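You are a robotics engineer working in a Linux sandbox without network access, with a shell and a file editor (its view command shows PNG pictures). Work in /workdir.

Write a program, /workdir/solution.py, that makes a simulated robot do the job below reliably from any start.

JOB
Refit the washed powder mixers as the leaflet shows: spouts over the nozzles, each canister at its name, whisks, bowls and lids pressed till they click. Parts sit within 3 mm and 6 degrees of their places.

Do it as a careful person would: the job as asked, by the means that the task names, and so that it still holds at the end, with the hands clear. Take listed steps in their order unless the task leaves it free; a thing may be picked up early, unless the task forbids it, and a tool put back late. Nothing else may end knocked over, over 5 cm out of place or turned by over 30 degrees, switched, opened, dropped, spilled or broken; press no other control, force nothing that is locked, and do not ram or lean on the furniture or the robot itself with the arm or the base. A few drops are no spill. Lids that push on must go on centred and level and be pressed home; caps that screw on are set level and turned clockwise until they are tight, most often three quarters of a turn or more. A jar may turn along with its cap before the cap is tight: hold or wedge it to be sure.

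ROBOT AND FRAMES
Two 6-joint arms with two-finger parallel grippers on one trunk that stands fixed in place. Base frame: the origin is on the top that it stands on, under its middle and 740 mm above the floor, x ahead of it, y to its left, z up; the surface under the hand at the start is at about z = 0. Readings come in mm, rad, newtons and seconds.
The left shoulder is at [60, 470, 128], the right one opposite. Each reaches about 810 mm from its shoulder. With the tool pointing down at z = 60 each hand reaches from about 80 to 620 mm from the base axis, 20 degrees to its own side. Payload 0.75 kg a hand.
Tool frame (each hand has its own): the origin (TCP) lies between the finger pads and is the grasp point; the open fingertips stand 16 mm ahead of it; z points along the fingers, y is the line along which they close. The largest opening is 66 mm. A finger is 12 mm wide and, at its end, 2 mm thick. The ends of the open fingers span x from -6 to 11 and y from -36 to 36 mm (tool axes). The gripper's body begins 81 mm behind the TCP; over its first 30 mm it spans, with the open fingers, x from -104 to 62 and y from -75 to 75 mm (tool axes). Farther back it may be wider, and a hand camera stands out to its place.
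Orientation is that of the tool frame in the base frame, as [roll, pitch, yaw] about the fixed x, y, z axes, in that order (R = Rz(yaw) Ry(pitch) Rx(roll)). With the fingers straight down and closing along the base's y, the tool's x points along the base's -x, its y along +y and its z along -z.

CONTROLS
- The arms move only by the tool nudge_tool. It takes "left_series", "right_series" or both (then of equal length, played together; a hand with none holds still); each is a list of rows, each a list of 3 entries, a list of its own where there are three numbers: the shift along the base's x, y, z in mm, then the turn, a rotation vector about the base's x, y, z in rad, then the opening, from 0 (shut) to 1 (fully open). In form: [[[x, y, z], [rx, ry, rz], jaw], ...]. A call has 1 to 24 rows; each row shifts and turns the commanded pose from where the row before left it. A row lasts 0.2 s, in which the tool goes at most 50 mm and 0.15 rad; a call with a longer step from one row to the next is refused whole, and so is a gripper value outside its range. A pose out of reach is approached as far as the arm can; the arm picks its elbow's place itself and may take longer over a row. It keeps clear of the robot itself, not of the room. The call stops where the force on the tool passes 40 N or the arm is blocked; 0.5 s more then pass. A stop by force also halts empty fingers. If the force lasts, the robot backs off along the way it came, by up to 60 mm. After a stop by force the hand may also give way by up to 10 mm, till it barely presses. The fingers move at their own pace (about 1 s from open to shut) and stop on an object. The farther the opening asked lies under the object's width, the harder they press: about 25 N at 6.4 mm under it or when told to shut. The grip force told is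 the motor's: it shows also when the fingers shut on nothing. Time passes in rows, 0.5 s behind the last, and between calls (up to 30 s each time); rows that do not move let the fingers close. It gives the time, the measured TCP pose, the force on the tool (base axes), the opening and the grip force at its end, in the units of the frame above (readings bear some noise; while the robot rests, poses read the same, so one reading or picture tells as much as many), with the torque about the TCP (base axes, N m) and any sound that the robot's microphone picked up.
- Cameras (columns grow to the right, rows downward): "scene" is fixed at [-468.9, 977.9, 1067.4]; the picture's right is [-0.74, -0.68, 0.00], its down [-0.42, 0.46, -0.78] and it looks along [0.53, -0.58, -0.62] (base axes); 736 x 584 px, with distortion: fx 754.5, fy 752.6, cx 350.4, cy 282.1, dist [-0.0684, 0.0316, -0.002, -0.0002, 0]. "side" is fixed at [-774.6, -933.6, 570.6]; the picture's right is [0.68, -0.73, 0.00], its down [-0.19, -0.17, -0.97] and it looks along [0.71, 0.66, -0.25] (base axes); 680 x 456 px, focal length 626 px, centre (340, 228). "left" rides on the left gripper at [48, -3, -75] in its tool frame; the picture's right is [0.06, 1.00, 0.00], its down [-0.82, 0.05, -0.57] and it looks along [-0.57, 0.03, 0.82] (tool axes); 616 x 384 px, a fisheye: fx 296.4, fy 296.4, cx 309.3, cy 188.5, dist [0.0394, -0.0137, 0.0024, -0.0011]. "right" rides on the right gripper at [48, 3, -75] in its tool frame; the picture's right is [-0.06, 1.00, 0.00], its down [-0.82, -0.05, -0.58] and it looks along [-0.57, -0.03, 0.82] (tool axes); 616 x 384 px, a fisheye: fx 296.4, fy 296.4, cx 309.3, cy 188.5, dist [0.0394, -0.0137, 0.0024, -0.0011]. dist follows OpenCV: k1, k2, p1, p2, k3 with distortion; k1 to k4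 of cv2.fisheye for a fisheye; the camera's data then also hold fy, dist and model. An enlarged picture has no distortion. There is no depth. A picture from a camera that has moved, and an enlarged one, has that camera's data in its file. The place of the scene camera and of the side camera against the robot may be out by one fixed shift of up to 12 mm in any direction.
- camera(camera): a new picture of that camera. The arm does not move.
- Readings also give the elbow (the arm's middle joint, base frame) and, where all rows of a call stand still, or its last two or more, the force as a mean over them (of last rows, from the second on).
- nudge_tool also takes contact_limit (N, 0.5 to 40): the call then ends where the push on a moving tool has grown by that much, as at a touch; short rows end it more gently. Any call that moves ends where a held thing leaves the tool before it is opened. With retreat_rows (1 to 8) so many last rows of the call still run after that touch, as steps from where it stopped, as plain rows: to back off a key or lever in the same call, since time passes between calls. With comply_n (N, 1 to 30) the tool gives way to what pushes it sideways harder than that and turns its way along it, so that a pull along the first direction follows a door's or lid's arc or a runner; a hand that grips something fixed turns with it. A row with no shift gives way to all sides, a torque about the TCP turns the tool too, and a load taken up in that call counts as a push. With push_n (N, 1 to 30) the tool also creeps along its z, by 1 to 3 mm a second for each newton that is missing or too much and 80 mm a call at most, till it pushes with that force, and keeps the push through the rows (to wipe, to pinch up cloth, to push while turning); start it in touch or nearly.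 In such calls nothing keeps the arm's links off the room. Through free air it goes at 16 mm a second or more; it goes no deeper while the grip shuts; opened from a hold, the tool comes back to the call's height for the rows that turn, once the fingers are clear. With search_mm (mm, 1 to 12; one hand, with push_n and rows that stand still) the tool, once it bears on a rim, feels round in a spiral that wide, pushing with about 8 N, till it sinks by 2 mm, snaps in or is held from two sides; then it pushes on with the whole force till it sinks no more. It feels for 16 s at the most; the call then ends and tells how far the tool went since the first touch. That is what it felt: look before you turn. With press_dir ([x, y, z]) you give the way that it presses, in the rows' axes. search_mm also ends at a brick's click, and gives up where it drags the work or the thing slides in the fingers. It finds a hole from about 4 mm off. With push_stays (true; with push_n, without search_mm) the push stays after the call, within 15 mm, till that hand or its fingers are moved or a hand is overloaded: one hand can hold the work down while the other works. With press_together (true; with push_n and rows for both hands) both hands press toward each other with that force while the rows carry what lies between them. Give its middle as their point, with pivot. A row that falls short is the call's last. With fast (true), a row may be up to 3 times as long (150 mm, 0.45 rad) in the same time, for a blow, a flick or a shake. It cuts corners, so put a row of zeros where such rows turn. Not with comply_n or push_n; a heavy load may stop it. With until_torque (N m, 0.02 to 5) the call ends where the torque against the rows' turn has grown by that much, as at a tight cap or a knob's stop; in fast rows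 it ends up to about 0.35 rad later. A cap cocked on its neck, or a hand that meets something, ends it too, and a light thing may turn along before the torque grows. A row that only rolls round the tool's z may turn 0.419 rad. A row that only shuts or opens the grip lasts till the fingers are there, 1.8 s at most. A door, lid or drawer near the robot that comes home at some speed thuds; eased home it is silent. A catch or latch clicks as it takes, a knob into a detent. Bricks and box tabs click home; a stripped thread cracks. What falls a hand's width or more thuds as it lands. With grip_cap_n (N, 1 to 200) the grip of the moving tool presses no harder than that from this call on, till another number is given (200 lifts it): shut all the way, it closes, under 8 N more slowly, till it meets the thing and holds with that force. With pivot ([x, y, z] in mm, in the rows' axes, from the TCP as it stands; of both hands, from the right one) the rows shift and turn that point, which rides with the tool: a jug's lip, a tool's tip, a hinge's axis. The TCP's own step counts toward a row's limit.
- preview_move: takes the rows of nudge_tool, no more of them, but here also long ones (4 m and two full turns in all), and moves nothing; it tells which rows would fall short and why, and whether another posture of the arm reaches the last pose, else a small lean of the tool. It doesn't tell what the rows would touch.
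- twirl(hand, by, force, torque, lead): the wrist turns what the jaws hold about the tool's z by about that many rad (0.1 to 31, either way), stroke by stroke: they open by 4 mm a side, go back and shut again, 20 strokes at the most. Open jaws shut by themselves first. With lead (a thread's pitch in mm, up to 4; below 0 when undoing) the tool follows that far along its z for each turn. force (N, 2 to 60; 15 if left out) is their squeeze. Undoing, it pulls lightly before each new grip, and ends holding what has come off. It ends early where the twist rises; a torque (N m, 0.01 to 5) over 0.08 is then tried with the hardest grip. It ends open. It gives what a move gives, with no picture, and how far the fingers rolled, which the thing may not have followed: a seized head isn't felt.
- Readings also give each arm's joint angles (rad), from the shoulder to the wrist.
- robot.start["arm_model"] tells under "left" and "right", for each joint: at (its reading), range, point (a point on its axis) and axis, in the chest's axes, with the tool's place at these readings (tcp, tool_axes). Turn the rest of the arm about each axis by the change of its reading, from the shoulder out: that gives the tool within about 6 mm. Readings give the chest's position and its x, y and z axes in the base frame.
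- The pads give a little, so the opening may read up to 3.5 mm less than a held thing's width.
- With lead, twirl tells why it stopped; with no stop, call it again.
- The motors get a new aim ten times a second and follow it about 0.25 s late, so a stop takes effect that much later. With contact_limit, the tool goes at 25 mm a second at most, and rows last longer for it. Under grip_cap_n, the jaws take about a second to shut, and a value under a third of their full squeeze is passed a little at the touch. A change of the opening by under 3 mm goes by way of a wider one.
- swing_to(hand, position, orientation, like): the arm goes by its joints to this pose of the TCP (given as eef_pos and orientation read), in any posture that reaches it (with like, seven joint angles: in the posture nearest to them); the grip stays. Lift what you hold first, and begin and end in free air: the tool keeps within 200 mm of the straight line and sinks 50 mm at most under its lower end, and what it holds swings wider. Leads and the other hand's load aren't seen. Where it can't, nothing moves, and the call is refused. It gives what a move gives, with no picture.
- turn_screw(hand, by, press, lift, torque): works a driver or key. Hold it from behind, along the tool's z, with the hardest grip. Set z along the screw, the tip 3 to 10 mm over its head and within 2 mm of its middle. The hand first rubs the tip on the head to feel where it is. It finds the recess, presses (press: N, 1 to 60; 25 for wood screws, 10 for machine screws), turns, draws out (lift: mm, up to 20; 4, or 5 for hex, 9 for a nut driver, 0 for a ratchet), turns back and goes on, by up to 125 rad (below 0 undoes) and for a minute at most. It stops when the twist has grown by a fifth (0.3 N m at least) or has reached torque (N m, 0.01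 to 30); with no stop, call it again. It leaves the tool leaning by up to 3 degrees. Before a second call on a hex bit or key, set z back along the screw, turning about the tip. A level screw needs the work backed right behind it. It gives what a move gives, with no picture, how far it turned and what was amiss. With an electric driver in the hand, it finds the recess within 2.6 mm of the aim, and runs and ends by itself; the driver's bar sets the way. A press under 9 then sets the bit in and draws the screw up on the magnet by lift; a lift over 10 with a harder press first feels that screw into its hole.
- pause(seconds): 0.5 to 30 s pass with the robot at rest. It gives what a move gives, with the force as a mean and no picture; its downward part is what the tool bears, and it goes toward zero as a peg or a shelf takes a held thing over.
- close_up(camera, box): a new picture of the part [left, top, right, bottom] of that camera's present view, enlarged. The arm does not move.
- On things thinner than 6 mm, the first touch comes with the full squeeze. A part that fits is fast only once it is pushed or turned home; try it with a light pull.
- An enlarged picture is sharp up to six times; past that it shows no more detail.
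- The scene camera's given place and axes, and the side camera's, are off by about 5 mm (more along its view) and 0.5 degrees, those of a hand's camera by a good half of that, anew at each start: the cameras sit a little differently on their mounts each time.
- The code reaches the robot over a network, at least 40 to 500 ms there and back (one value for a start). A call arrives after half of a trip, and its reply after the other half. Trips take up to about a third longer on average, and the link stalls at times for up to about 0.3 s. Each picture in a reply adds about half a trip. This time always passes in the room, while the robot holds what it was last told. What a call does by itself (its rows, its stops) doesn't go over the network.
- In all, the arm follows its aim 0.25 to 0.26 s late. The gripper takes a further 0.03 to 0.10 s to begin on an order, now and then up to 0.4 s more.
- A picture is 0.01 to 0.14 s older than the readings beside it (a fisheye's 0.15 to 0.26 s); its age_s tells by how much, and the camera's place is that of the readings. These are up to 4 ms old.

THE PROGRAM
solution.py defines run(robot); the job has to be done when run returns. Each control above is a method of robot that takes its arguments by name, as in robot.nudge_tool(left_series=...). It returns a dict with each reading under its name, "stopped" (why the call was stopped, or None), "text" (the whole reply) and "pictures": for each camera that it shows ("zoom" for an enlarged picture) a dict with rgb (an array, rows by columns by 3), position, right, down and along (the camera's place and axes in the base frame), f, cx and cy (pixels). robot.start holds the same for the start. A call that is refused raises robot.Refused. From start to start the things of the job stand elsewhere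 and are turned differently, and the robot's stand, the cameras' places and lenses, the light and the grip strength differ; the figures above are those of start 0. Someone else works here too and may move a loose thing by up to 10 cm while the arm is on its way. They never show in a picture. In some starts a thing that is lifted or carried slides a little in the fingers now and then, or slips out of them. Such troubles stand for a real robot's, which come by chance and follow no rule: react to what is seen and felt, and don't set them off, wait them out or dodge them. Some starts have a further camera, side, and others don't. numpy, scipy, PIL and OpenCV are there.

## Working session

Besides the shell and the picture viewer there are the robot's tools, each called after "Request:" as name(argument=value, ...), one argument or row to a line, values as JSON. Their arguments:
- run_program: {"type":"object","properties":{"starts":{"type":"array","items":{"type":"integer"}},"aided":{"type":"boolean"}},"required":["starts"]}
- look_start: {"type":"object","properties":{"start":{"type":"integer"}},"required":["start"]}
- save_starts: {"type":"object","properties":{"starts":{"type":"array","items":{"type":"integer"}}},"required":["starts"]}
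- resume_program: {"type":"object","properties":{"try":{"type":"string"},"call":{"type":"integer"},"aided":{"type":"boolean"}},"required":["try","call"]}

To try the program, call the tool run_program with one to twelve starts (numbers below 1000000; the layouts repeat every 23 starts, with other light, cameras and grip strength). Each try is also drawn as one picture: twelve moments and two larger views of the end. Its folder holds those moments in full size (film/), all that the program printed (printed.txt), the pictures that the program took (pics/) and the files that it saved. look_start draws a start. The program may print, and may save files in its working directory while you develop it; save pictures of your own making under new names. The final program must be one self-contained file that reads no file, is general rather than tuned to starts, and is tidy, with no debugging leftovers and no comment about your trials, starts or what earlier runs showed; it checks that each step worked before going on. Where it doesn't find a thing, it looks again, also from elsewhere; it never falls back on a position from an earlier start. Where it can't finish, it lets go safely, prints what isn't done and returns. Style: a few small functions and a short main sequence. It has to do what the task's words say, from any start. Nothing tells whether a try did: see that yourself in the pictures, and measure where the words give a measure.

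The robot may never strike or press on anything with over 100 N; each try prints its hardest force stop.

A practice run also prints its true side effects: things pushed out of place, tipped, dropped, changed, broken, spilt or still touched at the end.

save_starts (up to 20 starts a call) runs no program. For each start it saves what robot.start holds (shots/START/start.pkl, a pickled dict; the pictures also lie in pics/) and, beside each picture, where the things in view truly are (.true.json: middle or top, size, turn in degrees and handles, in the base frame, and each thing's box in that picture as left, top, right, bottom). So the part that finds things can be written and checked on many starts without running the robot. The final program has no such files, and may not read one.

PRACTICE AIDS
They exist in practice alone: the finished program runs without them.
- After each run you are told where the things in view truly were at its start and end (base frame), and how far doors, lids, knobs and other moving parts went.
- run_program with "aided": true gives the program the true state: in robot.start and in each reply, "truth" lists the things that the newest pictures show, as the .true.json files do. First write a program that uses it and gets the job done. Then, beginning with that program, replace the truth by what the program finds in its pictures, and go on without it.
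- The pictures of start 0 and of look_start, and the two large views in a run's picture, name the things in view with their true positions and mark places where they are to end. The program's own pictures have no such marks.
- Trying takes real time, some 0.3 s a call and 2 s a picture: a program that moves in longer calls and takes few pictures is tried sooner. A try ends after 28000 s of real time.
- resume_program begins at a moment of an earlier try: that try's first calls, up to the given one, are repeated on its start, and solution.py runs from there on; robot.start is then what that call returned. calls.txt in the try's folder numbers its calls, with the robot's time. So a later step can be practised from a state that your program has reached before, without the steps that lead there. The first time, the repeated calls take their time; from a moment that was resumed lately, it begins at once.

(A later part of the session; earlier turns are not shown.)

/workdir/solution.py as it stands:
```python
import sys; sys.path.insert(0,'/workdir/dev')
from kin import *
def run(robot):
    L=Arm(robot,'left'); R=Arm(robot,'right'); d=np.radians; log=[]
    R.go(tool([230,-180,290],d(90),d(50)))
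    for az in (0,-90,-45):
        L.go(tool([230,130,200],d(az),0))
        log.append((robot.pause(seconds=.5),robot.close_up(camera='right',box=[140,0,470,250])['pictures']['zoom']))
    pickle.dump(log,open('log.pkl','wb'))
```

View /workdir/pics/a.png

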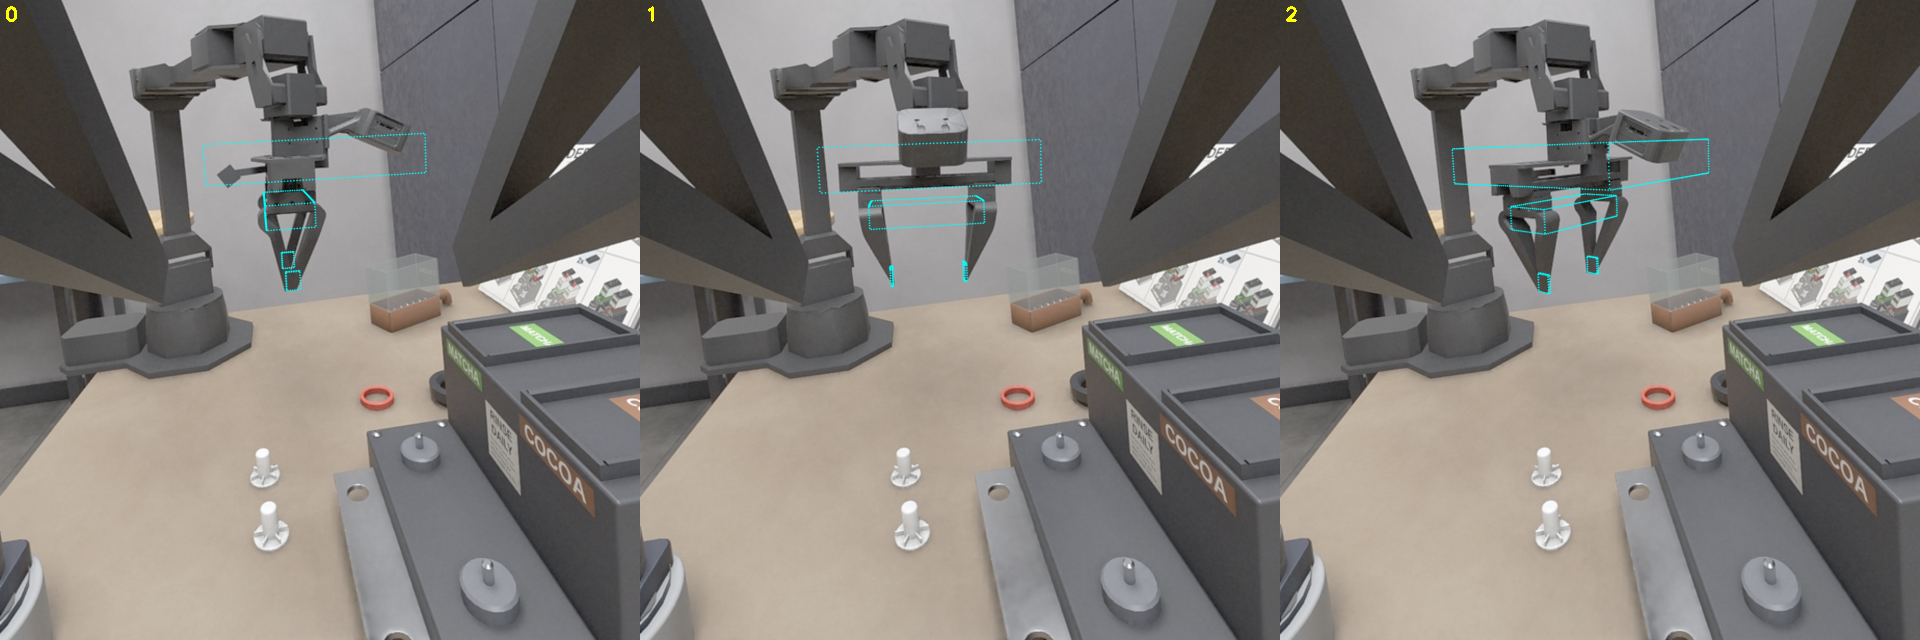

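```bash
cd /workdir; ls; ls dev dev/src runs; cat dev/build.py; cat dev/src/a_geom.py dev/src/b_shape.py
```

```text
dev
pics
runs
shots
solution.py
start0
dev:
__pycache__
allmach.pkl
allmach.py
ba0.pkl
ba0.py
build.py
calib.pkl
calib.py
calib2.pkl
calib2.py
calib3.py
dims_finger.py
dims_machine.py
dims_parts.py
kin.py
machine0.pkl
sheet.py
sol.py
src
tools.py

dev/src:
a_geom.py
b_shape.py
c_models.py
d_view.py

runs:
003_start0
004_start0
005_start0
006_start0
007_start5
007_start8
008_start5
009_start5
import glob,sys
src=''.join(open(f).read() for f in sorted(glob.glob('/workdir/dev/src/*.py')))
open('/workdir/dev/sol.py','w').write(src.rstrip()+'\n')
if len(sys.argv)>1:
    tail='' if sys.argv[1]=='final' else '\n\n'+''.join(open(f'/workdir/dev/{n}.py').read() for n in sys.argv[1:])
    open('/workdir/solution.py','w').write(src.rstrip()+'\n'+tail)
"""Refit the two powder mixers.

Every part is found by colour, measured by fitting its known shape to the
edges in a hand camera's picture, gripped, measured again in the fingers and
set in its place.  The machine itself is the gauge: its edges tell where the
hand truly is, whatever the motors read.  Lengths are in mm, angles in rad.
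"""
import cv2
import numpy as np
from scipy.spatial.transform import Rotation

# ---------------------------------------------------------------- geometry

X, Y, Z = np.eye(3)
DEG = np.pi / 180
norm = np.linalg.norm


def unit(v):
    v = np.asarray(v, float)
    return v / np.maximum(norm(v, axis=-1, keepdims=True), 1e-12)


def rot(vector):
    return Rotation.from_rotvec(vector).as_matrix()


def rotvec(R):
    return Rotation.from_matrix(R).as_rotvec()


def pose(R=None, p=(0, 0, 0)):
    T = np.eye(4)
    T[:3, 3] = p
    if R is not None:
        T[:3, :3] = R
    return T


def flat(x, y, z=0.0, yaw=0.0):
    return pose(rot(Z * yaw), (x, y, z))


def inv(T):
    return pose(T[:3, :3].T, -T[:3, :3].T @ T[:3, 3])


def apply(T, points):
    return np.asarray(points, float) @ T[:3, :3].T + T[:3, 3]


def moved(T, step):
    """T shifted by step[:3] and turned about its own origin by step[3:], in its parent's axes."""
    return pose(rot(step[3:]) @ T[:3, :3], T[:3, 3] + step[:3])


def shifted(T, shift):
    return pose(T[:3, :3], T[:3, 3] + shift)


def offset(A, B):
    """The step that moves B to A."""
    return np.r_[A[:3, 3] - B[:3, 3], rotvec(A[:3, :3] @ B[:3, :3].T)]


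def from_axes(axes, origin):
    u, _, vt = np.linalg.svd(np.array(axes, float).T)
    return pose(u @ vt, origin)


def yaw_of(T):
    return np.arctan2(T[1, 0], T[0, 0])


def wrap(angle):
    return (angle + np.pi) % (2 * np.pi) - np.pi


def angle_between(a, b):
    return np.arctan2(norm(np.cross(a, b)), np.dot(a, b))


# ------------------------------------------------------------------ shapes

class Shape:
    """Triangles that hide things, and points along the edges that a picture can show.

    An edge row holds the point, its tangent, the normals of the two faces that meet there,
    whether they make a crease, and how truly the edge is modelled (mm).
    """

    def __init__(self, triangles, edges):
        self.triangles, self.edges = triangles, edges

    def __add__(self, other):
        return Shape(np.vstack([self.triangles, other.triangles]), np.vstack([self.edges, other.edges]))

    def placed(self, T):
        edges = self.edges.copy()
        edges[:, :3] = apply(T, edges[:, :3])
        for i in (3, 6, 9):
            edges[:, i:i + 3] = edges[:, i:i + 3] @ T[:3, :3].T
        return Shape(apply(T, self.triangles), edges)

    def clear(self):
        return Shape(self.triangles[:0], self.edges)

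    def edgeless(self):
        return Shape(self.triangles, self.edges[:0])

    def outline(self, eye):
        """The creases and silhouettes that face the eye."""
        e = self.edges
        a, b = (np.sum(e[:, i:i + 3] * (eye - e[:, :3]), 1) > 0 for i in (6, 9))
        return e[(a != b) | ((e[:, 12] > 0) & a)]


NOTHING = Shape(np.zeros((0, 3, 3)), np.zeros((0, 14)))


def solid(corners, quads, slack, spacing=2.37):
    """A shape from four-sided faces whose corners run counter-clockwise seen from outside."""
    corners, quads = np.array(corners, float), np.array(quads)
    c = corners[quads]
    normals = unit(np.cross(c[:, 2] - c[:, 0], c[:, 3] - c[:, 1]))
    sides = {}
    for normal, quad in zip(normals, quads):
        for i, j in zip(quad, np.roll(quad, -1)):
            sides.setdefault((min(i, j), max(i, j)), []).append(normal)
    edges = []
    for (i, j), faces in sides.items():
        a, b = corners[i], corners[j]
        crease = len(faces) == 1 or faces[0] @ faces[1] < 0.85
        length = norm(b - a)
        if length > 0.1 and (crease or faces[0] @ faces[1] < 0.99999):
            count = int(length / spacing) + 1
            tail = np.r_[(b - a) / length, faces[0], faces[-1], crease, slack]
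            edges += [np.r_[a + (b - a) * (k + 0.5) / count, tail] for k in range(count)]
    triangles = np.vstack([c[:, [0, 1, 2]], c[:, [0, 2, 3]]])
    area = norm(np.cross(triangles[:, 1] - triangles[:, 0], triangles[:, 2] - triangles[:, 0]), axis=1)
    return Shape(triangles[area > 1e-6], np.array(edges).reshape(-1, 14))


def loft(rings, slack, **more):
    """The skin over rings of equally many corners; a last ring like the first closes it."""
    rings = np.array(rings, float)
    closed = np.allclose(rings[0], rings[-1])
    m, n = len(rings) - closed, rings.shape[1]
    quads = [[i * n + k, i * n + (k + 1) % n, (i + 1) % m * n + (k + 1) % n, (i + 1) % m * n + k]
             for i in range(len(rings) - 1) for k in range(n)]
    return solid(rings[:m].reshape(-1, 3), quads, slack, **more)


def lathe(profile, slack=0.15, sides=40):
    """A round shape from (radius, height) pairs that run up its outside."""
    a = np.arange(sides) * 2 * np.pi / sides
    return loft([np.c_[r * np.cos(a), r * np.sin(a), 0 * a + z] for r, z in profile], slack)


def rectangle(x0, x1, y0, y1, z):
    return [(x0, y0, z), (x1, y0, z), (x1, y1, z), (x0, y1, z)]


def block(corners, slack):
    return solid(corners, [[3, 2, 1, 0], [4, 5, 6, 7], [0, 1, 5, 4], [1, 2, 6, 5], [2, 3, 7, 6], [3, 0, 4, 7]], slack)


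def box(x0, x1, y0, y1, z0, z1, slack=0.15):
    return block(rectangle(x0, x1, y0, y1, z0) + rectangle(x0, x1, y0, y1, z1), slack)


def walls(x0, x1, y0, y1, z0, z1, thick, slack=0.15):
    outer, inner = (x0, x1, y0, y1), (x0 + thick, x1 - thick, y0 + thick, y1 - thick)
    return loft([rectangle(*outer, z0), rectangle(*outer, z1), rectangle(*inner, z1), rectangle(*inner, z0)], slack)


def label(corners):
    return solid(corners, [[0, 1, 2, 3]], 0.1, spacing=1.53).clear()


def pipe(path, radius, slack=0.3):
    """A round pipe along (x, z) points."""
    path = np.array([(x, 0, z) for x, z in path], float)
    legs = unit(np.diff(path, axis=0))
    along = unit(np.vstack([legs[:1], legs[:-1] + legs[1:], legs[-1:]]))
    a = np.arange(16)[:, None] * np.pi / 8
    return loft([p + radius * (np.cos(a) * Y + np.sin(a) * np.cross(t, Y)) for p, t in zip(path, along)], slack)


def hidden(points, triangles, margin=0.6):
    """Which points lie behind a triangle, both given from the eye."""
    normals = np.cross(triangles[:, 1] - triangles[:, 0], triangles[:, 2] - triangles[:, 0])
    facing = np.sum(normals * triangles[:, 0], 1) < 0
    triangles, normals = triangles[facing], normals[facing]
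    rays = unit(points)
    inside = np.ones((len(points), len(triangles)), bool)
    for k in range(3):
        inside &= rays @ np.cross(triangles[:, k], triangles[:, (k + 1) % 3]).T <= 0
    i, j = np.nonzero(inside)
    depth = np.sum(normals[j] * triangles[j, 0], 1) / np.minimum(np.sum(normals[j] * rays[i], 1), -1e-9)
    covered = np.zeros(len(points), bool)
    covered[i[depth < norm(points[i], axis=1) - margin]] = True
    return covered
```

```bash
cd /workdir; cat dev/src/c_models.py dev/src/d_view.py; cat dev/kin.py; cat dev/tools.py dev/sheet.py
```

```text
# ---------------------------------------------------- the machine and parts
# The machine's origin lies on the table between its two bosses, x toward its tower.

LANES = (55.0, -55.0)
DECK, BRACKET, TOWER = 54.6, 35.8, 140.0
HOLE_X, BAY_X = -52.0, 102.0


def machine_shape():
    shape = (box(-34.3, 39.6, -99.2, 99.2, 3.1, DECK, 0.7) + box(39.6, 165.2, -99.2, 99.2, 3.1, TOWER, 0.7)
             + box(-67.8, -34.3, -79.6, 79.6, BRACKET - 4, BRACKET, 0.2) + box(-36.5, 168, -117.4, 117.4, 0.6, 3.1, 0.6)
             + label([(39.6, 20.1, 77.9), (39.6, -20.1, 77.9), (39.6, -20.1, 118), (39.6, 20.1, 118)]))
    lane = (lathe([(14.8, DECK), (14.8, 63.2), (13.5, 64.9), (0, 64.9)], 0.3)
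            + lathe([(2.9, 64.9), (2.9, 74.8), (1.9, 75.8), (0, 75.8)], 0.3, 12)
            + lathe([(8.47, BRACKET), (8.45, BRACKET)]).clear().placed(flat(HOLE_X, 0))
            + loft([rectangle(42.1 + i, 161.7 - i, i - 32.6, 32.6 - i, z)
                    for i, z in ((0, TOWER), (0, 147.9), (2.4, 147.9), (4, 146.3), (4, TOWER))], 0.3, spacing=4.1)
            + label(rectangle(91, 113.1, -23.1, 23.1, TOWER))
            + label([(39.6, 31, 121), (39.6, -31, 121), (39.6, -31, 135), (39.6, 31, 135)]))
    return sum((lane.placed(flat(0, y)) for y in LANES), shape)


MACHINE = machine_shape()


# ------------------------------------------------------------------ vision

class View:
    """One picture, with its lens.  Points are given in the camera's own axes."""

    def __init__(self, picture):
        self.rgb = picture["rgb"]
        self.stated = from_axes([picture["right"], picture["down"], picture["along"]], picture["position"])
        self.focal = np.array([picture["f"], picture.get("fy", picture["f"])])
        self.centre = np.array([picture["cx"], picture["cy"]]) - 0.5
        self.model, self.dist = picture.get("model"), picture.get("dist")
        self.size = np.array(self.rgb.shape[1::-1])
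        self.tones = cv2.GaussianBlur(self.rgb.astype(np.float32), (0, 0), 0.8) + 12

    def project(self, points):
        xy = points[..., :2] / np.maximum(points[..., 2:], 1e-3)
        r = np.maximum(norm(xy, axis=-1, keepdims=True), 1e-9)
        if self.model == "fisheye":
            a = np.arctan(r)
            xy = xy / r * a * np.polyval([*self.dist[::-1], 1], a * a)
        elif self.model:
            k1, k2, p1, p2, k3 = self.dist
            x, y, rr = xy[..., :1], xy[..., 1:], np.minimum(r * r, 1)
            xy = xy * np.polyval([k3, k2, k1, 1], rr) + np.concatenate(
                [2 * p1 * x * y + p2 * (rr + 2 * x * x), p1 * (rr + 2 * y * y) + 2 * p2 * x * y], -1)
        return xy * self.focal + self.centre

    def holds(self, pixels, border=3):
        return np.all((pixels > border) & (pixels < self.size - 1 - border), -1)


def sample(image, pixels):
    grid = pixels.reshape(-1, pixels.shape[-2], 2).astype(np.float32)
    values = cv2.remap(image, grid[..., 0], grid[..., 1], cv2.INTER_LINEAR, borderMode=cv2.BORDER_REPLICATE)
    return values.reshape(pixels.shape[:-1] + image.shape[2:])


def seen_edges(view, shape, T, screens=NOTHING):
    """The edge rows of a shape at T that the picture shows, past the screens (both in camera axes)."""
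    rows = shape.outline(inv(T)[:3, 3])
    points = apply(T, rows[:, :3])
    inside = (points[:, 2] > 10) & view.holds(view.project(points))
    rows, points = rows[inside], points[inside]
    return rows[~hidden(points, np.vstack([apply(T, shape.triangles), screens.triangles]))]


def traced(view, rows, T):
    """The edges' pixels and their unit normals in the picture."""
    points = apply(T, rows[:, :3])
    pixels = view.project(points)
    along = unit(view.project(points + 0.1 * rows[:, 3:6] @ T[:3, :3].T) - pixels)
    return pixels, along[:, ::-1] * [-1, 1]


def steps_across(view, pixels, normals, reach, keep=4):
    """The strongest steps of tone across each edge: where they lie along its normal, and their strength."""
    across = np.arange(-reach - 2, reach + 3)
    line = pixels[:, None] + across[:, None] * normals[:, None]
    side = (normals[:, ::-1] * [1, -1])[:, None]
    profile = sum(sample(view.tones, line + k * side) for k in (-1.5, 0, 1.5)) / 3
    slope = norm(profile[:, 2:] - profile[:, :-2], axis=2)
    before, here, after = slope[:, :-2], slope[:, 1:-1], slope[:, 2:]
    peaks = np.where((here >= before) & (here > after), here / profile[:, 2:-2].mean(2), 0)
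    places = across[2:-2] + 0.5 * (after - before) / np.maximum(2 * here - before - after, 1e-6)
    best = np.argsort(-peaks, axis=1)[:, :keep]
    return np.take_along_axis(places, best, 1), np.take_along_axis(peaks, best, 1)


def pixel_jacobian(view, rows, T, normals):
    """How a step of the pose (as for moved) carries each edge along its normal."""
    points = apply(T, rows[:, :3])
    pixels = view.project(points)
    slope = np.stack([np.sum((view.project(points + 0.01 * e) - pixels) * normals, 1) / 0.01 for e in (X, Y, Z)], 1)
    return np.hstack([slope, np.cross(points - T[:3, 3], slope)])


def best_shift(view, pixels, normals, weights, reach):
    """The shift of the whole outline in the picture that lays it best on edges of the same direction."""
    gx, gy = (cv2.Sobel(np.log(cv2.GaussianBlur(view.tones, (0, 0), 1.0)), cv2.CV_32F, i, 1 - i, scale=0.25) for i in (1, 0))
    field = np.dstack([np.sum(gx * gx - gy * gy, 2), np.sum(2 * gx * gy, 2)])
    field /= norm(field, axis=2, keepdims=True) + 0.01
    field = np.pad(cv2.GaussianBlur(field, (0, 0), 1.0), ((reach, reach), (reach, reach), (0, 0)))
    doubled = np.c_[normals[:, 0] ** 2 - normals[:, 1] ** 2, 2 * normals[:, 0] * normals[:, 1]] * weights[:, None]
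    score = np.zeros((2 * reach + 1,) * 2, np.float32)
    for (u, v), d in list(zip(np.rint(pixels).astype(int), doubled.astype(np.float32)))[::1 + len(pixels) // 700]:
        score += field[v:v + 2 * reach + 1, u:u + 2 * reach + 1] @ d
    return np.array(np.unravel_index(score.argmax(), score.shape))[::-1] - reach


class Fit:
    """A shape's pose in a camera's axes, the weight of that finding, and how well the edges bore it out."""

    def __init__(self, T, weight=np.zeros((6, 6)), support=0.0, count=0):
        self.T, self.weight, self.support, self.count = T, weight, support, count


def fit_shape(view, shape, start, spread, screens=NOTHING, reach=0, stages=(10, 5, 3)):
    """Lay a shape on the picture's edges.  spread is the covariance of the start pose;
    with reach the outline is first sought that many pixels around."""
    prior, T = np.linalg.inv(spread), start
    for stage, span in enumerate(stages):
        rows = seen_edges(view, shape, T, screens)
        if len(rows) < 12:
            return Fit(start)
        pixels, normals = traced(view, rows, T)
        if reach and stage == 0:
            shift = best_shift(view, pixels, normals, 1 / (0.3 + rows[:, 13]), reach)
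            J = pixel_jacobian(view, rows, T, normals) / np.sqrt(len(rows) / 10)
            T = moved(T, np.linalg.solve(J.T @ J + prior, J.T @ (normals @ shift) / np.sqrt(len(rows) / 10)))
            pixels, normals = traced(view, rows, T)
        places, strength = steps_across(view, pixels, normals, span)
        trust = np.clip((strength - 0.03) / 0.12, 0, 1) * np.sqrt(strength / (strength[:, :1] + 1e-6))
        noise = np.hypot(0.45, rows[:, 13] * view.focal[0] / norm(apply(T, rows[:, :3]), axis=1))
        J = pixel_jacobian(view, rows, T, normals)
        for width in span * np.array([0.6, 0.45, 0.3, 0.2, 0.15]):
            miss = places - np.sum((view.project(apply(T, rows[:, :3])) - pixels) * normals, 1)[:, None]
            scale = np.hypot(width, 1.5 * noise)[:, None]
            votes = trust * np.exp(-0.5 * (miss / scale) ** 2)
            pick = votes.argmax(1)[:, None]
            vote, miss = (np.take_along_axis(a, pick, 1)[:, 0] for a in (votes, miss))
            w = vote / (6 * (noise ** 2 + 0.3 * width ** 2))
            weight = J.T @ (J * w[:, None])
            T = moved(T, np.linalg.solve(weight + prior, J.T @ (w * miss) - prior @ offset(T, start)))
    fit = Fit(T, weight, np.average(vote, weights=1 / (0.3 + rows[:, 13])), len(rows))
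    fit.rows, fit.vote, fit.miss, fit.normals, fit.w = rows, vote, miss, normals, w
    return fit


import numpy as np, pickle, os
from scipy.spatial.transform import Rotation as Rot
def rv(v): return Rot.from_rotvec(v).as_matrix()
def vr(R): return Rot.from_matrix(R).as_rotvec()
def pose(R=None,p=(0,0,0)):
    T=np.eye(4); T[:3,3]=p
    if R is not None: T[:3,:3]=R
    return T
def inv(T): return pose(T[:3,:3].T,-T[:3,:3].T@T[:3,3])
def unit(v): v=np.asarray(v,float); return v/np.linalg.norm(v)
def ortho(M):
    u,_,vt=np.linalg.svd(M); return u@vt
def read_pose(r,h): return pose(Rot.from_euler('xyz',r[h+'_orientation']).as_matrix(),r[h+'_eef_pos'])
def read_q(r,h): return np.array(r[h+'_joint angles'])[[0,1,3,4,5,6]]
def cam_pose(p): return pose(ortho(np.array([p['right'],p['down'],p['along']]).T),p['position'])
class Kin:
    def __init__(s,start,h):
        m=start['arm_model'][h]; i=[0,1,3,4,5,6]
        s.at=np.array(m['at'])[i]; s.rng=np.array(m['range'])[i]
        s.pt=np.array(m['point'])[i]+[0,0,128]; s.ax=np.array([unit(a) for a in np.array(m['axis'])[i]])
        s.T0=pose(ortho(np.array(m['tool_axes']).T),np.array(m['tcp'])+[0,0,128])
    def chain(s,q):
        T=np.eye(4); P=[];A=[]
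        for j in range(6):
            P.append(T[:3,:3]@s.pt[j]+T[:3,3]); A.append(T[:3,:3]@s.ax[j])
            R=rv(s.ax[j]*(q[j]-s.at[j])); T=T@pose(R,s.pt[j]-R@s.pt[j])
        return T@s.T0,np.array(P),np.array(A)
    def fk(s,q): return s.chain(q)[0]
    def jac(s,q):
        T,P,A=s.chain(q); return np.vstack([np.cross(A,T[:3,3]-P).T,A.T])
    def ik(s,T,q):
        q=np.array(q,float); W=np.diag([1,1,1,200,200,200.])
        for _ in range(60):
            F=s.fk(q); e=np.r_[T[:3,3]-F[:3,3],vr(T[:3,:3]@F[:3,:3].T)]
            if np.linalg.norm(W@e)<.01: return q
            J=W@s.jac(q); d=np.linalg.solve(J.T@J+4*np.eye(6),J.T@W@e)
            q=q+d*min(1,.3/np.abs(d).max())
        return None
class Arm:
    def __init__(s,robot,h):
        s.robot=robot; s.h=h; s.k=Kin(robot.start,h); s.r=robot.start
        s.cmd=read_pose(s.r,h); s.qc=s.k.ik(s.cmd,read_q(s.r,h)); s.jaw=1
    def send(s,Ts,**kw):
        for i in range(0,len(Ts),24):
            rows=[]
            for T in Ts[i:i+24]:
                rows.append([(T[:3,3]-s.cmd[:3,3]).tolist(),vr(T[:3,:3]@s.cmd[:3,:3].T).tolist(),s.jaw]); s.cmd=T
            s.r=s.robot.nudge_tool(**{s.h+'_series':rows},**kw)
            if s.r['stopped']: print('STOP',s.r['stopped']); break
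        return s.r
    def goq(s,q):
        n=1
        while True:
            Ts=[s.k.fk(s.qc+(q-s.qc)*i/n) for i in range(n+1)]
            if all(np.linalg.norm(a[:3,3]-b[:3,3])<40 and np.linalg.norm(vr(a[:3,:3]@b[:3,:3].T))<.14 for a,b in zip(Ts,Ts[1:])): break
            n+=1
        s.qc=q; return s.send(Ts[1:])
    def go(s,T):
        q=s.k.ik(T,s.qc)
        if q is None or (q<s.k.rng[:,0]).any() or (q>s.k.rng[:,1]).any(): print('no ik',q); return None
        return s.goq(q)
def tool(p,az,tilt,roll=0):
    """tool z leans by tilt toward azimuth az; camera side toward the shoulder when roll=0"""
    R=rv([0,0,az])@rv([0,-tilt,0])@np.diag([-1,1,-1.])@rv([0,0,roll])
    return pose(R,p)
import sys,pickle; sys.path.insert(0,'/workdir/dev')
from sol import *; from sheet import sheet
np.set_printoptions(precision=2,suppress=True,linewidth=170)
def draw(view,fit,scale=2,img=None):
    im=cv2.resize(view.rgb,None,fx=scale,fy=scale,interpolation=cv2.INTER_CUBIC) if img is None else img
    if img is None: im=(255*(im/255.)**.7).astype(np.uint8)
    if fit.count:
        px=view.project(apply(fit.T,fit.rows[:,:3]))
        for p,v in zip(px,fit.vote):
            cv2.circle(im,tuple(np.rint(((p+.5)*scale-.5)*8).astype(int)),20,(0,255,0) if v>.5 else (255,255,0) if v>.15 else (255,0,255),-1,cv2.LINE_AA,3)
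    return im
def wire(view,shape,T,scale=2,img=None,col=(0,255,255),screens=NOTHING):
    im=cv2.resize(view.rgb,None,fx=scale,fy=scale,interpolation=cv2.INTER_CUBIC) if img is None else img
    rows=seen_edges(view,shape,T,screens)
    for p in view.project(apply(T,rows[:,:3])): cv2.circle(im,tuple(np.rint(((p+.5)*scale-.5)*8).astype(int)),8,col,-1,cv2.LINE_AA,3)
    return im
def spread(mm,deg): return np.diag(np.r_[[mm]*3,[deg*DEG]*3]**2)
def fit_dims(build,P,free,views,Ts,screens=None,iters=4,spreads=None,stages=(6,3),sig=1.5):
    """joint fit of dimensions and poses"""
    P=dict(P); Ts=list(Ts); P0=dict(P)
    for it in range(iters):
        S=build(**P); S.edges=np.c_[S.edges,np.arange(len(S.edges))]
        dS=[(build(**{**P,k:P[k]+1e-4}).edges[:,:3]-S.edges[:,:3])/1e-4 for k in free]
        H=np.eye(len(free))/sig**2; g=np.array([P0[k]-P[k] for k in free])/sig**2; fits=[]
        for i,v in enumerate(views):
            sp=spreads[i] if spreads else spread(5,3)
            f=fit_shape(v,S,Ts[i],sp,screens[i] if screens else NOTHING,stages=stages); fits.append(f); Ts[i]=f.T
            if not f.count: continue
            J=pixel_jacobian(v,f.rows,f.T,f.normals); idx=f.rows[:,14].astype(int)
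            K=np.stack([np.sum(J[:,:3]*(d[idx]@f.T[:3,:3].T),1) for d in dS],1)
            A=J.T@(J*f.w[:,None])+np.linalg.inv(sp); B=J.T@(K*f.w[:,None])
            H+=K.T@(K*f.w[:,None])-B.T@np.linalg.solve(A,B); g+=K.T@(f.w*f.miss)-B.T@np.linalg.solve(A,J.T@(f.w*f.miss))
        d=np.linalg.solve(H,g)
        for k,x in zip(free,d): P[k]+=x
    sd=np.sqrt(np.diag(np.linalg.inv(H)))
    print('  '.join(f'{k}={P[k]:.2f}({s:.2f})' for k,s in zip(free,sd))); print('support',[round(float(f.support),2) for f in fits])
    return P,Ts,fits
import cv2,numpy as np
def sheet(ims,path,cols=3,w=616,labels=None,rgb=True):
    out=[]
    h=max(int(i.shape[0]*w/i.shape[1]) for i in ims)
    for n,i in enumerate(ims):
        if rgb: i=i[...,::-1]
        i=cv2.resize(np.ascontiguousarray(i),(w,int(i.shape[0]*w/i.shape[1])),interpolation=cv2.INTER_AREA if w<i.shape[1] else cv2.INTER_CUBIC)
        c=np.zeros((h,w,3),np.uint8); c[:i.shape[0]]=i
        cv2.putText(c,str(labels[n] if labels else n),(5,20),0,.6,(0,255,255),2); out.append(c)
    while len(out)%cols: out.append(out[0]*0)
    cv2.imwrite(path,np.vstack([np.hstack(out[i:i+cols]) for i in range(0,len(out),cols)]))
```

View /workdir/start0/pics/000_scene.png

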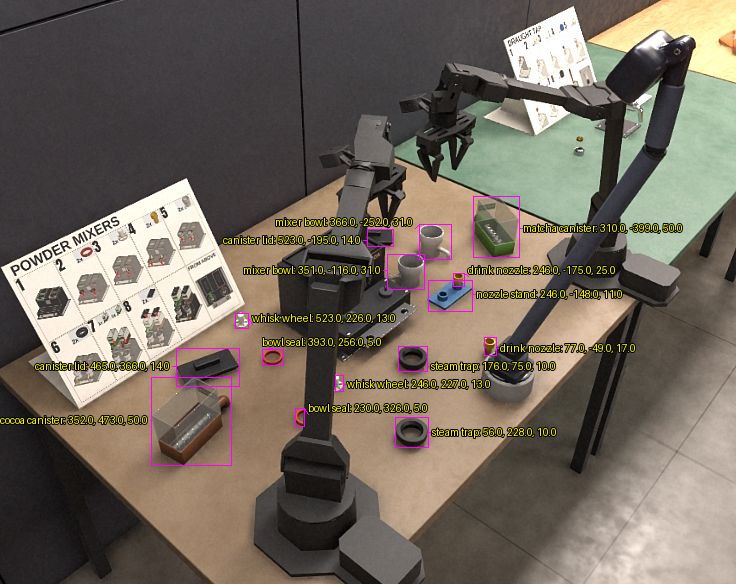

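```bash
cd /workdir; cat dev/calib2.py | head -60; cat dev/calib3.py; cat dev/dims_finger.py | head -50; ls pics; python3 -c "
import json;d=json.load(open('shots/0/pics/'+[f for f in __import__('os').listdir('shots/0/pics') if f.endswith('scene.true.json')][0]));print(json.dumps(d)[:1200])"
```

```text
from tools import *; import kin
from scipy.optimize import least_squares
AM=pickle.load(open('dev/allmach.pkl','rb')); D=pickle.load(open('dev/calib.pkl','rb'))
def grav(k,q):
    T,P,A=k.chain(q); masses=[(P[1]*.4+P[2]*.6,.8,1),(P[2]*.5+P[3]*.5,.32,2),(P[3]*.5+P[4]*.5,.41,3),(P[4]*.4+P[5]*.6,.12,4),(T[:3,3]-T[:3,2]*105-T[:3,0]*8,.6,5)]
    return np.array([sum(np.cross(c-P[j],[0,0,-9.81*m])@A[j] for c,m,l in masses if l>=j) for j in range(6)])/1000
def model(x,k,o,use):
    q=o['q']; dq=x[:6]*use[0]+x[6:12]*o['g']*use[1]+x[12:18]*np.tanh(o['g']/.05)*use[2]+x[30:36]*np.clip((o['qc']-q)/.005,-1,1)*use[5]
    T=k.fk(q+dq); m=x[18:24]*use[3]; b=x[24:30]*use[4]
    return pose(rot(b[3:]),b[:3]*200)@T@pose(rot(m[3:]),m[:3]*200)@inv(k.fk(q))@o['stated']
def solve(s,use,verbose=False):
    am,O=D[s]; K={h:kin.Kin(dict(arm_model=am),h) for h in ('left','right')}
    for o in O: o['q']=kin.read_q(o['r'],o['h']); o['g']=grav(K[o['h']],o['q'])
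    G=[o for o in O if o['support']>.5]
    def errs(x,G):
        M=flat(x[72],x[73],x[74],x[75])
        return np.array([offset(M@inv(o['T']),model(x[:36] if o['h']=='left' else x[36:72],K[o['h']],o,use)) for o in G])
    def res(x): return np.r_[(errs(x,G)*[1,1,1,250,250,250]).ravel(),x[:72]/.05,x[74]/2]
    r=least_squares(res,np.r_[np.zeros(72),np.mean(AM[s],0)[:2],0,0],loss='soft_l1',max_nfev=12)
    e=errs(r.x,G); print(s,use,len(G),'median abs',np.median(np.abs(e[:,:3]),0),np.median(np.abs(e[:,3:]),0)/DEG,r.x[72:75],r.x[75]/DEG)
    if verbose: print(r.x[:72].reshape(-1,6)*1000)
    return r.x,K
if __name__=='__main__':
  for s in (5,8):
    x,K=solve(s,[1,1,1,1,0,0])
    am,L=pickle.load(open(f'runs/007_start{s}/log.pkl','rb')); L=[l for l in L if l['tag']=='calib']
    for o,l in zip(D[s][1],L):
        C=model(x[:36] if o['h']=='left' else x[36:72],K[o['h']],o,[1,1,1,1,0,0]); T0=inv(C)@flat(*x[72:76]); A=np.eye(6); A[:3,3:]=-np.cross(np.eye(3),T0[:3,3])
        f=fit_shape(View(l['zoom']),MACHINE,T0,A@spread(6,2)@A.T,reach=15,stages=(6,3,3)); o.update(T=f.T,W=f.weight,support=f.support)
    for use in ([1,0,0,0,0,0],[0,0,0,1,0,0],[1,0,0,1,0,0],[1,1,0,1,0,0],[1,1,1,1,0,0]): solve(s,use)
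    solve(s,[1,1,1,1,1,1],True)
  pickle.dump(D,open('dev/calib2.pkl','wb'))
from calib2 import *
D=pickle.load(open('dev/calib2.pkl','rb'))
def skew(v): return np.cross(np.eye(3),v)
def solve(s,use,verbose=False):
    am,O=D[s]; K={h:kin.Kin(dict(arm_model=am),h) for h in ('left','right')}
    G=[o for o in O if o['support']>.5]; x=np.r_[np.zeros(72),np.mean(AM[s],0)[:2],0,0]
    sig=np.r_[np.tile(np.r_[[.05]*6,[.05]*6,[.02]*6,[.02]*3,[.02]*3,[.01]*6,[.01]*6],2),100,100,1,.1]
    sc=np.array([1,1,1,300,300,300])
    for it in range(6):
        H=np.diag(1/sig**2); g=-np.r_[x[:72],0,0,x[74],0]/sig**2; E=[]; M=flat(*x[72:])
        for o in G:
            k=K[o['h']]; b=0 if o['h']=='left' else 36; C=model(x[b:b+36],k,o,use); Cm=M@inv(o['T']); e=offset(Cm,C); E.append(e)
            T,P,A=k.chain(o['q']); Jq=np.vstack([np.cross(A,C[:3,3]-P).T,A.T]); R=T[:3,:3]
            Jm=np.block([[R*200,-skew(C[:3,3]-T[:3,3])@R],[0*R,R]]); Jb=np.block([[np.eye(3)*200,-skew(C[:3,3])],[0*R,np.eye(3)]])
            J=np.zeros((6,76)); J[:,b:b+36]=np.hstack([Jq*use[0],Jq*o['g']*use[1],Jq*np.tanh(o['g']/.05)*use[2],Jm*use[3],Jb*use[4],Jq*np.clip((o['qc']-o['q'])/.005,-1,1)*use[5]])
            J[:3,72:75]=-np.eye(3); J[:,75]=-np.r_[np.cross(Z,Cm[:3,3]-M[:3,3]),Z]
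            w=sc**2/.5/(1+np.sum((e*sc)**2)/6 if it else 1)
            H+=J.T@(J*w[:,None]); g+=J.T@(w*e)
        x+=np.linalg.solve(H,g)
    E=np.array(E); print(s,use,len(G),'rms',1.48*np.median(np.abs(E[:,:3]),0),1.48*np.median(np.abs(E[:,3:]),0)/DEG,x[72:75],'%.2f'%(x[75]/DEG))
    if verbose: print((x[:72].reshape(-1,6)*1000)[np.array(use*2)>0])
    return x,E,G
if __name__=='__main__':
  for s in (5,8):
    for use in ([1,0,0,1,0,0],[1,1,0,1,0,0],[1,0,1,1,0,0],[1,1,1,1,1,0],[1,1,1,1,0,1]): solve(s,use,use in([1,1,1,1,0,1],))
from tools import *; import kin
views=[];gaps=[];Ts=[]
for s in (5,8):
    am,L=pickle.load(open(f'runs/007_start{s}/log.pkl','rb')); F=[l for l in L if l['tag']=='finger']
    for l in F:
        v=View(l['zoom']); views.append(v); gaps.append(l['r']['right_finger_gap']); Ts.append(inv(v.stated)@kin.read_pose(l['r'],'right'))
print(inv(Ts[0]),inv(Ts[6]))
def tri(obs,sign):
    A=np.zeros((3,3));b=np.zeros(3)
    for i,uv in obs:
        v=views[i]; C=inv(Ts[0]); d=unit(C[:3,:3]@np.r_[(np.array(uv)-[616*(i//2),0]-v.centre)/v.focal,1]); o=C[:3,3]-sign*Y*gaps[i]/2
        Pm=np.eye(3)-np.outer(d,d); A+=Pm; b+=Pm@o
    return np.linalg.solve(A,b)
for n,sg,obs in [('tipA',-1,[(0,(141,97)),(2,(836,93)),(4,(1518,89))]),('tipB',-1,[(0,(153,139)),(2,(844,135)),(4,(1522,132))]),('hole',-1,[(0,(113,168)),(2,(818,163)),(4,(1507,160))]),('holeend',-1,[(2,(717,551)),(4,(1449,548))]),('corner',-1,[(2,(708,593)),(4,(1444,590))]),('notch',-1,[(2,(682,204)),(4,(1428,197))]),
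  ('tipA',1,[(0,(464,78)),(2,(998,83)),(4,(1548,86))]),('tipB',1,[(0,(457,124)),(2,(996,127)),(4,(1548,130))]),('hole',1,[(0,(496,147)),(2,(1019,151)),(4,(1561,156))]),('holeend',1,[(2,(1138,540)),(4,(1631,544))]),('corner',1,[(2,(1150,585)),(4,(1638,587))]),('notch',1,[(2,(1138,181)),(4,(1612,187))]),('cyltop',1,[(2,(1200,159)),(4,(1642,167))])]:
    print(n,sg,tri(obs,sg))
a.png
b.png
sheet0.png
sheet1.png
sheet2.png
sheet3.png
{"time_s": 0.0, "things": [{"name": "bowl seal", "centre": [393.0, 256.0, 5.0], "size": [40.0, 40.0, 9.0], "yaw": -44.0, "tilt": 0, "foot_top_z": [0.0, 9.0], "box": [262, 349, 283, 365]}, {"name": "drink nozzle", "centre": [77.0, -49.0, 17.0], "size": [23.0, 22.0, 34.0], "yaw": -94.0, "tilt": 0, "foot_top_z": [0.0, 34.0], "box": [484, 337, 496, 355]}, {"name": "steam trap", "centre": [176.0, 75.0, 10.0], "size": [58.0, 58.0, 20.0], "yaw": 144.0, "tilt": 0, "foot_top_z": [0.0, 20.0], "box": [398, 346, 427, 371]}, {"name": "matcha canister", "centre": [310.0, -399.0, 50.0], "size": [56.0, 162.0, 100.0], "yaw": 59.0, "tilt": 0, "foot_top_z": [0.0, 100.0], "box": [473, 196, 519, 257]}, {"name": "bowl seal", "centre": [230.0, 326.0, 5.0], "size": [40.0, 40.0, 9.0], "yaw": -166.0, "tilt": 0, "foot_top_z": [0.0, 9.0], "box": [295, 408, 304, 426]}, {"name": "drink nozzle", "centre": [246.0, -175.0, 25.0], "size": [23.0, 22.0, 34.0], "yaw": -91.0, "tilt": 0, "foot_top_z": [8.0, 42.0], "box": [453, 273, 464, 286]}, {"name": "steam trap", "centre": [56.0, 228.0, 10.0], "size": [58.0, 58.0, 20.0], "yaw": 138.0, "tilt": 0, "foot_top_z": [0.0, 20.0], "box": [395, 417, 428, 447]}, {"name": "cocoa
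```

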